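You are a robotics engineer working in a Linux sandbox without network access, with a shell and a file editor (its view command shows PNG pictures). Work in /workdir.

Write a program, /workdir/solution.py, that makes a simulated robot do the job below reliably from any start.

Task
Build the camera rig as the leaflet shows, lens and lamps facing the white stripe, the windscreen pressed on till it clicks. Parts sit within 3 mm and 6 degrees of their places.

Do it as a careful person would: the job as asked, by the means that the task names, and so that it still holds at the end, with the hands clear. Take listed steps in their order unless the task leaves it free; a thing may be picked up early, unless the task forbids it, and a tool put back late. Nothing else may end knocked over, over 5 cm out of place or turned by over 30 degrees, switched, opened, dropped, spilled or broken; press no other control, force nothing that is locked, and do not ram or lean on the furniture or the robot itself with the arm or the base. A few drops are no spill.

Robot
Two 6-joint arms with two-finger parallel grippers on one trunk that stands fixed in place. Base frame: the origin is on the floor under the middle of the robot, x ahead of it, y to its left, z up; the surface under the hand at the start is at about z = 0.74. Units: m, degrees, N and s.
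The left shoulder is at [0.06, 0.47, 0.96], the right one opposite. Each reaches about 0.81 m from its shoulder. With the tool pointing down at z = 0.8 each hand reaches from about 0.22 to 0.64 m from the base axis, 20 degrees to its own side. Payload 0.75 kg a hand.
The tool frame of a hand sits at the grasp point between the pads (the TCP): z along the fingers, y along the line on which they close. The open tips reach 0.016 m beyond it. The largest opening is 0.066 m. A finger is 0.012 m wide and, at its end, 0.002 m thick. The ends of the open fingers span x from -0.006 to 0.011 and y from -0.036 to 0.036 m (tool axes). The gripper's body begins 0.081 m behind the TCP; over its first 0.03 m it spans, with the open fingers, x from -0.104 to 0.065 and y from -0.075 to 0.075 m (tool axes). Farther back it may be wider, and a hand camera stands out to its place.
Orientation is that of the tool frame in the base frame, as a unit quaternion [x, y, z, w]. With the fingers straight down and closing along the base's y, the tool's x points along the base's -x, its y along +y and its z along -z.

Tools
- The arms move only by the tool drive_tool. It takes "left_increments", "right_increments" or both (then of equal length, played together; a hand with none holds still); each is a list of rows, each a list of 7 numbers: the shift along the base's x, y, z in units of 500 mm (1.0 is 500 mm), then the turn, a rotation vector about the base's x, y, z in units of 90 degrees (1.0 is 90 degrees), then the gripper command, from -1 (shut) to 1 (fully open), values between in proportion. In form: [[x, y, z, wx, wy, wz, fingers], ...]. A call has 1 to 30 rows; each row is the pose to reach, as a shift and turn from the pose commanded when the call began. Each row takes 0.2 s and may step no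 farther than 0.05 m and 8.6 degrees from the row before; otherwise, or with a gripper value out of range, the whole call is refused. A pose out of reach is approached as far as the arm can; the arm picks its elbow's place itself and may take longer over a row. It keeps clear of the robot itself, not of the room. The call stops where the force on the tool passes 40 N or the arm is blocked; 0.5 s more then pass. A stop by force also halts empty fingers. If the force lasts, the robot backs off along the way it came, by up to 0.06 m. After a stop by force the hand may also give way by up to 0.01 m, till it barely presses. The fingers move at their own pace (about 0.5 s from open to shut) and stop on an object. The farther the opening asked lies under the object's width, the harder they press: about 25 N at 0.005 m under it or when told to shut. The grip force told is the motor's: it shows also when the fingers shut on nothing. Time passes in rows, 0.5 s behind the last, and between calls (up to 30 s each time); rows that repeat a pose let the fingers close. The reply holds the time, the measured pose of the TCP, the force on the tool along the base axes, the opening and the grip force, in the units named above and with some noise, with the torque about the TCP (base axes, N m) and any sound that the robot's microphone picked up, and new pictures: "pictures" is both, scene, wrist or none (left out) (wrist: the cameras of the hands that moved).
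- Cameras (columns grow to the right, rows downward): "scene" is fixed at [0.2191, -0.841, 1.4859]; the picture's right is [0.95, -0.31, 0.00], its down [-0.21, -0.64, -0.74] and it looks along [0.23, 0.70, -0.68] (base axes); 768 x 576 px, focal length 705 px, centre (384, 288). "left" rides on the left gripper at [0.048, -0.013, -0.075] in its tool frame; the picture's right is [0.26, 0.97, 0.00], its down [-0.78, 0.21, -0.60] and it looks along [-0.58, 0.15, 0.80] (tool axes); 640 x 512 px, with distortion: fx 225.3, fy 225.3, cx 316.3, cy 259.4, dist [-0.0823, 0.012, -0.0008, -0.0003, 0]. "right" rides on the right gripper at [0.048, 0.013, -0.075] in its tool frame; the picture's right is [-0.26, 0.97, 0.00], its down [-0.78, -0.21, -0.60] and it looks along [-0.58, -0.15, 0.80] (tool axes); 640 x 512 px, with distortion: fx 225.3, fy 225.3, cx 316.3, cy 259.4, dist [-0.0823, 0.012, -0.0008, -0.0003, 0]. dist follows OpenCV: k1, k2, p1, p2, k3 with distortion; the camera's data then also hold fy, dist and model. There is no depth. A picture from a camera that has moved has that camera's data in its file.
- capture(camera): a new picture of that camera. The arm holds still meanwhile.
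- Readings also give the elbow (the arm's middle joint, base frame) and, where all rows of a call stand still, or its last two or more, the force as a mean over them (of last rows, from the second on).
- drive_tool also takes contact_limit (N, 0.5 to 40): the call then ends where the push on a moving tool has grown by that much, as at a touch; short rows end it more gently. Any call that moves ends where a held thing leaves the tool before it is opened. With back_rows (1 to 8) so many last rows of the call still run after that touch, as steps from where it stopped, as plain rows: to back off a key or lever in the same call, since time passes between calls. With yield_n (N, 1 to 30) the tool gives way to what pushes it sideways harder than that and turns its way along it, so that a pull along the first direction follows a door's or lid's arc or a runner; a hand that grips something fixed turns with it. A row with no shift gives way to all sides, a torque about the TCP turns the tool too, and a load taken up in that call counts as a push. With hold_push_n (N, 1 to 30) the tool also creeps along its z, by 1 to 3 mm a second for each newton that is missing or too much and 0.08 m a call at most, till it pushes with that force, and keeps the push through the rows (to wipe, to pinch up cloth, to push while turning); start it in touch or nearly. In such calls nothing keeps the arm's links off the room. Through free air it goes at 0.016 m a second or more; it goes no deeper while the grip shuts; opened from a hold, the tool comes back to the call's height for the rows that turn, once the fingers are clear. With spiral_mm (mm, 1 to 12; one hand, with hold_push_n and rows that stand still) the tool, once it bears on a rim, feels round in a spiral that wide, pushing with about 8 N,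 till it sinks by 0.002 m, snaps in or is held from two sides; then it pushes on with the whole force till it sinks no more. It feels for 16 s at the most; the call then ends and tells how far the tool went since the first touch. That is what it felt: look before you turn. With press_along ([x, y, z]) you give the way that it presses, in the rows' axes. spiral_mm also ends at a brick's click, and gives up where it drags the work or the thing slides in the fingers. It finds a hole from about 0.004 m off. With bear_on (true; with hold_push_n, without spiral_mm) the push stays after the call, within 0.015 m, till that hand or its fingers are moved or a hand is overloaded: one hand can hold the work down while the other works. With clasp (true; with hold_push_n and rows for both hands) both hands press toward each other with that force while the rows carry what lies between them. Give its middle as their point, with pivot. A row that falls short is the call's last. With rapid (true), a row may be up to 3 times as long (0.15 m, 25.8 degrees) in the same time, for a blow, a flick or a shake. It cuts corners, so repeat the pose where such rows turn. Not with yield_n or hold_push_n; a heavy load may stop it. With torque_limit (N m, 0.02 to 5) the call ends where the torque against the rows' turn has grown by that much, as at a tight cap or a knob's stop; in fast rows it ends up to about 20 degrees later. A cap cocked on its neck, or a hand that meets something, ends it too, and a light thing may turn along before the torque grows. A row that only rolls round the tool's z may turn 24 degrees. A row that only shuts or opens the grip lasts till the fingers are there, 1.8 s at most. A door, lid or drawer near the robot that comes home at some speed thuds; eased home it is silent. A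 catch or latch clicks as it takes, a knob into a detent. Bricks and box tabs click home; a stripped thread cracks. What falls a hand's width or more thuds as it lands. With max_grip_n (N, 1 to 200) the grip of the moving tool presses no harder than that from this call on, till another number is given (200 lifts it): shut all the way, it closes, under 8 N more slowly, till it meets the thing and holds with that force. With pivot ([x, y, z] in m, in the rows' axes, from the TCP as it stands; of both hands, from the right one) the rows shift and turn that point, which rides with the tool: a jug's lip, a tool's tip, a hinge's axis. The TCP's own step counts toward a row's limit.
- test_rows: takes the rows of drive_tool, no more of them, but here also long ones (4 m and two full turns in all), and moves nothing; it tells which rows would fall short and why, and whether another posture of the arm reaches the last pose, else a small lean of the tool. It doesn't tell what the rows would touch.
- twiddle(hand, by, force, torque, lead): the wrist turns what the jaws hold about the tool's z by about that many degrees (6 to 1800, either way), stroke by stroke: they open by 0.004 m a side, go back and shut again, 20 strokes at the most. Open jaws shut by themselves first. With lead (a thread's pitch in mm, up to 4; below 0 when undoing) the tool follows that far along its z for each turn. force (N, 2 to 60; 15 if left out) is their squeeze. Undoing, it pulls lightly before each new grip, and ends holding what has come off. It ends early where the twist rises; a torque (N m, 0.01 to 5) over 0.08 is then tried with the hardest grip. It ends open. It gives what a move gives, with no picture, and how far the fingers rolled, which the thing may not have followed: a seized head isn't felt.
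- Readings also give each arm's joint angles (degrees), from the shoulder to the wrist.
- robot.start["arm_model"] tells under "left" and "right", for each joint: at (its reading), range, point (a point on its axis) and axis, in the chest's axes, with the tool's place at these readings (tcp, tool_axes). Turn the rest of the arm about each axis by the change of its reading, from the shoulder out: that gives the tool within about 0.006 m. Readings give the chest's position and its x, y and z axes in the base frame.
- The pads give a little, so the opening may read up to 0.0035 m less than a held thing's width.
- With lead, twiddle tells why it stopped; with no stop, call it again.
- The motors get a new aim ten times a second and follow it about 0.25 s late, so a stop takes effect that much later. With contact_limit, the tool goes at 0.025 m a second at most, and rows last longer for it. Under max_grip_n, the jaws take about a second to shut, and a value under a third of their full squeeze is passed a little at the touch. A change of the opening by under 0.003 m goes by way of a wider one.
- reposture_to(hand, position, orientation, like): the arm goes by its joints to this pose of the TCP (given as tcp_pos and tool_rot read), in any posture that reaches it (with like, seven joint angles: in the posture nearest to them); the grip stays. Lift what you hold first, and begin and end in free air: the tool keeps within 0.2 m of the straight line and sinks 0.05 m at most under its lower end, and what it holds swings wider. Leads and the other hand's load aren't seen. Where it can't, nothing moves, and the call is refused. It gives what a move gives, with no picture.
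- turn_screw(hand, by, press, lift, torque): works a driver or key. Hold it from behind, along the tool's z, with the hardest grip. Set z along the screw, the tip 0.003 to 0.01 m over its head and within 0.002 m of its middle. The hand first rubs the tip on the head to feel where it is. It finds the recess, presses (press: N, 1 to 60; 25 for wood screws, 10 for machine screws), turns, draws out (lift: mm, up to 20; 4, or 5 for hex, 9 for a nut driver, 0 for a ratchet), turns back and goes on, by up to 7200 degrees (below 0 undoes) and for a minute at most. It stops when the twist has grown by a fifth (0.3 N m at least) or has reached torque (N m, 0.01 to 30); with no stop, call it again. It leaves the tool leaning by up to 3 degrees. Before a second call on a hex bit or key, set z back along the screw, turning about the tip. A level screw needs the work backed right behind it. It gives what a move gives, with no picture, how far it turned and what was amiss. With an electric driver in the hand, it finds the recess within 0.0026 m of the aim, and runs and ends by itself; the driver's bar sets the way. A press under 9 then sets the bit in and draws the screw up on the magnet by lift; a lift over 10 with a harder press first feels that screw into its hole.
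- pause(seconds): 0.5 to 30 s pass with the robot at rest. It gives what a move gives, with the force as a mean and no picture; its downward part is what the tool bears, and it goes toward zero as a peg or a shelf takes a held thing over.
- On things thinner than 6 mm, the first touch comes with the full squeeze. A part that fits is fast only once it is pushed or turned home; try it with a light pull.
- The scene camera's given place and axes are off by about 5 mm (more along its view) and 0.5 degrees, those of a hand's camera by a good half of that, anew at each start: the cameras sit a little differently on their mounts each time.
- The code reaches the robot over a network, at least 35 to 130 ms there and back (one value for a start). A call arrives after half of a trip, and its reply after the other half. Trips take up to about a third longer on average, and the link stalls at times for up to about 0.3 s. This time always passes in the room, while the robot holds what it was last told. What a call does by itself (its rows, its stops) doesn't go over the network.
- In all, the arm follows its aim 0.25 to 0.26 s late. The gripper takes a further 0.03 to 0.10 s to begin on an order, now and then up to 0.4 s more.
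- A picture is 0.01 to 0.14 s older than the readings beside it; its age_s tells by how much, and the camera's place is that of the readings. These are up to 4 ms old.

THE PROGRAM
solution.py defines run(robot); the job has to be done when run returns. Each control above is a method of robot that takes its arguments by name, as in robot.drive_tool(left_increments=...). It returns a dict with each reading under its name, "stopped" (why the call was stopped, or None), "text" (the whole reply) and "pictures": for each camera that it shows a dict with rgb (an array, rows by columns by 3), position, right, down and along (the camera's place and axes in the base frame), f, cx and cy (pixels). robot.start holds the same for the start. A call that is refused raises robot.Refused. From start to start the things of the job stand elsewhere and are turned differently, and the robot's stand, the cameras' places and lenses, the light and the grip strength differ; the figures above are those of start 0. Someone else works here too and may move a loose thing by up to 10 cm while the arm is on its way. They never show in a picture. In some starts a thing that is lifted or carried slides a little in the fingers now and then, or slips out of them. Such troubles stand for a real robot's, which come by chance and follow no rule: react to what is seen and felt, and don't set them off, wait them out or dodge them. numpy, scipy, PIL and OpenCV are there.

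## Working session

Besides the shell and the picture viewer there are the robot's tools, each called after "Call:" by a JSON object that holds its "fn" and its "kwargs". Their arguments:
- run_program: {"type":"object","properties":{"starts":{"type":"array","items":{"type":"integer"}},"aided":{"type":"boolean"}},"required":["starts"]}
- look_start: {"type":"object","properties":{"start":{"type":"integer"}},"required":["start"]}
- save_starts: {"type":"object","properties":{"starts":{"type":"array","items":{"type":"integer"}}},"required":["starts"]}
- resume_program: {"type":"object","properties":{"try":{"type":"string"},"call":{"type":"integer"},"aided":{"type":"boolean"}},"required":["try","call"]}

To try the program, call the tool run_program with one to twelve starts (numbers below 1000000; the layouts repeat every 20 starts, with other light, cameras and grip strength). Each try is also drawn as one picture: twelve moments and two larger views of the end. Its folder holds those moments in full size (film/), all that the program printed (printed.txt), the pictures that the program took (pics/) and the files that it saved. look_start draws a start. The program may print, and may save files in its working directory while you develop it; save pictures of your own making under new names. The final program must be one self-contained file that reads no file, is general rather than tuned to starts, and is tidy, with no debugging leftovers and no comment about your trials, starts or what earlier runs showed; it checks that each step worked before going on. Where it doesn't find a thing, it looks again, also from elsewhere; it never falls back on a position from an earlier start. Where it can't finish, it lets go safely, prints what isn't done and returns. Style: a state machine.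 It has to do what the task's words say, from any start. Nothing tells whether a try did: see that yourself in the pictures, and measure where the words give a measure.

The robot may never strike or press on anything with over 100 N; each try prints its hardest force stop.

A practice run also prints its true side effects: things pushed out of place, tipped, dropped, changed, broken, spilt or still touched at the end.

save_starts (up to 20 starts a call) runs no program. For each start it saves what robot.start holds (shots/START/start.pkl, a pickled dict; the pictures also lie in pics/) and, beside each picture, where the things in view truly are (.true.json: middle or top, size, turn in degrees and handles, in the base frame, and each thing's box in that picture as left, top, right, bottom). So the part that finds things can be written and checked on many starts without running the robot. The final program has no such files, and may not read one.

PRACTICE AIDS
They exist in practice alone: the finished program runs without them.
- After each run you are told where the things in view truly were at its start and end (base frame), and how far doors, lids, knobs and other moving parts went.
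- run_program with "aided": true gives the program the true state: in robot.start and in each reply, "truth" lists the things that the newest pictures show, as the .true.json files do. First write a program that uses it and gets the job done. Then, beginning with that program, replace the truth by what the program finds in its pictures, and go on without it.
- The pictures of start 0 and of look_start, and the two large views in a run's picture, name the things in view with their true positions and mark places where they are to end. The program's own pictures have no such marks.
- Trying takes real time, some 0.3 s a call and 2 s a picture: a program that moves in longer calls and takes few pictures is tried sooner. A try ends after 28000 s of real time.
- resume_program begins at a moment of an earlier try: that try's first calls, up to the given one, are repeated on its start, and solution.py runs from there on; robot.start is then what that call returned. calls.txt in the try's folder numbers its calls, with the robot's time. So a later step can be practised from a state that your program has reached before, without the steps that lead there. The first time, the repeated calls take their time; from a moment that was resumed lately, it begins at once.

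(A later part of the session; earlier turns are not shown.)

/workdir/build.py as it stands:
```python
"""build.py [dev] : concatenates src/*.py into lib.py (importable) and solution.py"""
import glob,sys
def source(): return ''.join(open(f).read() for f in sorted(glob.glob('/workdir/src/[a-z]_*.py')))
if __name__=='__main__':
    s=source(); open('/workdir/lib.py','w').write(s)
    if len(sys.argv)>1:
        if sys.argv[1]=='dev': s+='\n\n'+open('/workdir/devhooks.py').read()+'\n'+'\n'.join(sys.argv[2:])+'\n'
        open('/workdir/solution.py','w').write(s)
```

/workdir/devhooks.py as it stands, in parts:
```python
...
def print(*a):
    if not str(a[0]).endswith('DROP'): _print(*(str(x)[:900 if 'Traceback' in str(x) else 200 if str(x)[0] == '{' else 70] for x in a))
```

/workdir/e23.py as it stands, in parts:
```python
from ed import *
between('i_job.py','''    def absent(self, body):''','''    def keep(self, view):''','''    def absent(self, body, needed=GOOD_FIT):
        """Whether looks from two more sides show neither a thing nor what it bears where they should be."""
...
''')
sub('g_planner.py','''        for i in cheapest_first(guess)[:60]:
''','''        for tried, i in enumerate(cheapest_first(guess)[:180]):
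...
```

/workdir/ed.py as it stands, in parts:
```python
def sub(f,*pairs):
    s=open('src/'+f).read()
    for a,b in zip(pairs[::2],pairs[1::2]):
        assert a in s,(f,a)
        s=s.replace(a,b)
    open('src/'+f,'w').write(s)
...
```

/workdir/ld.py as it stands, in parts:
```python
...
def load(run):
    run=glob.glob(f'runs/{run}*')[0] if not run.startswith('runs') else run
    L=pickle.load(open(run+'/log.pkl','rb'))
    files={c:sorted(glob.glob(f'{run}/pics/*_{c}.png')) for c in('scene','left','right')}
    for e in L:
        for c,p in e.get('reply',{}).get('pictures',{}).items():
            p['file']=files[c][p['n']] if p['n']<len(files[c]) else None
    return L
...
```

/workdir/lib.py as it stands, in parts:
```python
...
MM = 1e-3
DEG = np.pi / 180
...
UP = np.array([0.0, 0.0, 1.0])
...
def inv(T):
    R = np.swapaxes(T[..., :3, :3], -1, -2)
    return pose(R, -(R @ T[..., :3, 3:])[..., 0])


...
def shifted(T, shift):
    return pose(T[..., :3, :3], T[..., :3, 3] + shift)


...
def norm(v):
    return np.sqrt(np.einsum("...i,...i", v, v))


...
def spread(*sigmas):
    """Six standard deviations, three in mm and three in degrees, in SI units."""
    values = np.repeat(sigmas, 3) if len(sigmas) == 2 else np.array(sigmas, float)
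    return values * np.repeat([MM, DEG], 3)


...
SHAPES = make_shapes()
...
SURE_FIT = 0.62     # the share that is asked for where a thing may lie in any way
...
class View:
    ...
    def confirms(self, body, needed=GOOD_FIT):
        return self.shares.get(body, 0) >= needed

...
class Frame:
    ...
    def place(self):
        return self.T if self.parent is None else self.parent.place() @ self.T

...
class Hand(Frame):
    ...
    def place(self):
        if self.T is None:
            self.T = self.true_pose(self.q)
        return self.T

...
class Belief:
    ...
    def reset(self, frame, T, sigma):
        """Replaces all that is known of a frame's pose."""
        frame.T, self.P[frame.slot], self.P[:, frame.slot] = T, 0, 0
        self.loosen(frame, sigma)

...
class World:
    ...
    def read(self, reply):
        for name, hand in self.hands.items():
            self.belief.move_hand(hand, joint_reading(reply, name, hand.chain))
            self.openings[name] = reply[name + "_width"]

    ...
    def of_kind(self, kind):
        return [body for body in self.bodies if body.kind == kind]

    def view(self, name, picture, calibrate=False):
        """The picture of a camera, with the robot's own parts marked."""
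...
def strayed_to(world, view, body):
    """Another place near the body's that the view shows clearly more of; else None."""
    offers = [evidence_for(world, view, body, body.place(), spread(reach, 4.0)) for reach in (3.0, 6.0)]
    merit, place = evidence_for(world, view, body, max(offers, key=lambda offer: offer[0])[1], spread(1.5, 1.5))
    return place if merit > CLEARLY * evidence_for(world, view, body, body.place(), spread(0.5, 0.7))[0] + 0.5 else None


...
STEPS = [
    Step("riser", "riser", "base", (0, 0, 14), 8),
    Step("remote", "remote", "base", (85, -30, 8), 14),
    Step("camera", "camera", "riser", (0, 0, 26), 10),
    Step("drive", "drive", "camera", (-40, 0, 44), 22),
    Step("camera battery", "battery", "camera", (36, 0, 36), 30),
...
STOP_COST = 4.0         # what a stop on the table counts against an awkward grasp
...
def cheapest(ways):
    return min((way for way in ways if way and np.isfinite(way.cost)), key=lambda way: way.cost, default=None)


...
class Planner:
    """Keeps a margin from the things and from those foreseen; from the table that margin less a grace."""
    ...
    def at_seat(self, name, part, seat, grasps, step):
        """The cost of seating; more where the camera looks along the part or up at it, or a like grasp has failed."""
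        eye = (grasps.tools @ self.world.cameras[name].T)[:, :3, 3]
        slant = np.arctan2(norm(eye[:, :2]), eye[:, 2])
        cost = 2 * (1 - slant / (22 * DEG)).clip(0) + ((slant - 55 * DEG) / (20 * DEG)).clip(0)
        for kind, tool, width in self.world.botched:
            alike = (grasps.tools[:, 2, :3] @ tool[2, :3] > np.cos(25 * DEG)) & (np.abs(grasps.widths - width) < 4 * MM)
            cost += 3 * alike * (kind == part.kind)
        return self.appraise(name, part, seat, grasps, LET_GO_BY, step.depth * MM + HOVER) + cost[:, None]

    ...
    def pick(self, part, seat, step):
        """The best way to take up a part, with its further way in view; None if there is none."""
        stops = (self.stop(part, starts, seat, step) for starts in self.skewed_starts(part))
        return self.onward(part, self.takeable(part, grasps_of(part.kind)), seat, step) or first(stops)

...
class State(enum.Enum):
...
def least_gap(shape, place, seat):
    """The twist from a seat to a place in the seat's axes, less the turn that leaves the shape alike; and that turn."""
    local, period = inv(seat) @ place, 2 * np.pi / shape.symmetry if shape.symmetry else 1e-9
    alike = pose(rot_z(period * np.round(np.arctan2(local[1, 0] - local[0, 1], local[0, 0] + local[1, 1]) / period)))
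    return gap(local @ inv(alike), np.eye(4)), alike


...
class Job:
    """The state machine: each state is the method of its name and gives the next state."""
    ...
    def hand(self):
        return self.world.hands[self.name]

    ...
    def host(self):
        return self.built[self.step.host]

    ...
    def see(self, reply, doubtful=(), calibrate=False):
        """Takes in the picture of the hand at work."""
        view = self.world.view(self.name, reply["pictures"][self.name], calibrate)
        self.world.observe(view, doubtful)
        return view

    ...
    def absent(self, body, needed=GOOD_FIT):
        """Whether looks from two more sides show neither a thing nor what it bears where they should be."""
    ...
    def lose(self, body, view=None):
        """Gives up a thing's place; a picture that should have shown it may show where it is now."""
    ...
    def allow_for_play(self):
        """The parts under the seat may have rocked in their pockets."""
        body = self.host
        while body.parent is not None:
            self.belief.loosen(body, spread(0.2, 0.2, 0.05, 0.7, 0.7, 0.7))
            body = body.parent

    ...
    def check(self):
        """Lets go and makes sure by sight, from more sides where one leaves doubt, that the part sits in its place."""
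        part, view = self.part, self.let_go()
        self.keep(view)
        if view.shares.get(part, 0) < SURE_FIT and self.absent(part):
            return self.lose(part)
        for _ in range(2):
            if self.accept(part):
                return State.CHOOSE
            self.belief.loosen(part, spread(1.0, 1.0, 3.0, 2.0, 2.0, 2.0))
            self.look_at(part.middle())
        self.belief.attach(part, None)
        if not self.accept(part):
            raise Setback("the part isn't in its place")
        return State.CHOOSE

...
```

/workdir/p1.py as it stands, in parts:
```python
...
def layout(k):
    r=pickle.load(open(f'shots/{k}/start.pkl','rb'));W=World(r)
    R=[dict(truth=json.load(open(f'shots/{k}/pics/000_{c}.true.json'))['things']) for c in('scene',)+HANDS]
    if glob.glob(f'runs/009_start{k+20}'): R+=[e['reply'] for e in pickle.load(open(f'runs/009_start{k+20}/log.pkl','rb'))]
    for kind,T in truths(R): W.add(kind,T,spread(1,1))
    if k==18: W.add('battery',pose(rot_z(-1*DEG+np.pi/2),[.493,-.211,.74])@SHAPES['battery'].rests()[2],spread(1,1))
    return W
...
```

```bash
cd /workdir && export OMP_NUM_THREADS=1 OPENBLAS_NUM_THREADS=1 && cat > z5.py <<'E'
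"""z5.py layouts : all ways whose camera looks along the part, and the choice with a higher cost"""
from p1 import *
old=Planner.at_seat;MORE=[0]
def slant(W,name,tools):
    eye=(tools@W.cameras[name].T)[...,:3,3];return np.arctan2(norm(eye[...,:2]),eye[...,2])/DEG
def new(self,name,part,seat,grasps,step):
    return old(self,name,part,seat,grasps,step)+MORE[0]*(1-slant(self.world,name,grasps.tools)/14).clip(0)[:,None]
Planner.at_seat=new
def txt(W,w): return 'NONE' if w is None else '%s w%.0f lean%.0f slant%.0f c%.1f%s'%(w.hand[0],w.width*1e3,np.arccos(-(w.target@w.tool)[2,2])/DEG,slant(W,w.hand,w.tool),w.cost,'' if w.seats else ' STOP')
for k in map(int,sys.argv[1:]):
    W=layout(k);P=Planner(W);placed={'base':W.of_kind('base')[0]}
    for st in STEPS:
        if st.host not in placed: continue
        parts=[b for b in W.of_kind(st.kind) if b not in placed.values()]
        if not parts: continue
        seat=placed[st.host].place()@st.seat;p=parts[0]
        MORE[0]=0;ways=[(P.pick(p,seat,st),p) for p in parts];ways=[w for w in ways if w[0]]
        if ways:
            w,p=min(ways,key=lambda w:w[0].cost)
            if w.seats and slant(W,w.hand,w.tool)<14:
                MORE[0]=4;print(k,st.name,txt(W,w),' ==> ',txt(W,cheapest(P.pick(q,seat,st) for q in parts)),flush=True)
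        p.T=seat;placed[st.name]=p
E
timeout 570 python z5.py $(seq 0 19)
```

```text
0 left lamp l w36 lean30 slant5 c2.4  ==>  l w36 lean50 slant14 c2.9
1 riser l w38 lean40 slant12 c4.6  ==>  l w38 lean40 slant58 c4.7
1 right filter l w30 lean20 slant7 c2.9  ==>  l w30 lean20 slant29 c2.9
9 holder r w28 lean30 slant7 c3.0  ==>  r w28 lean30 slant7 c5.1
```

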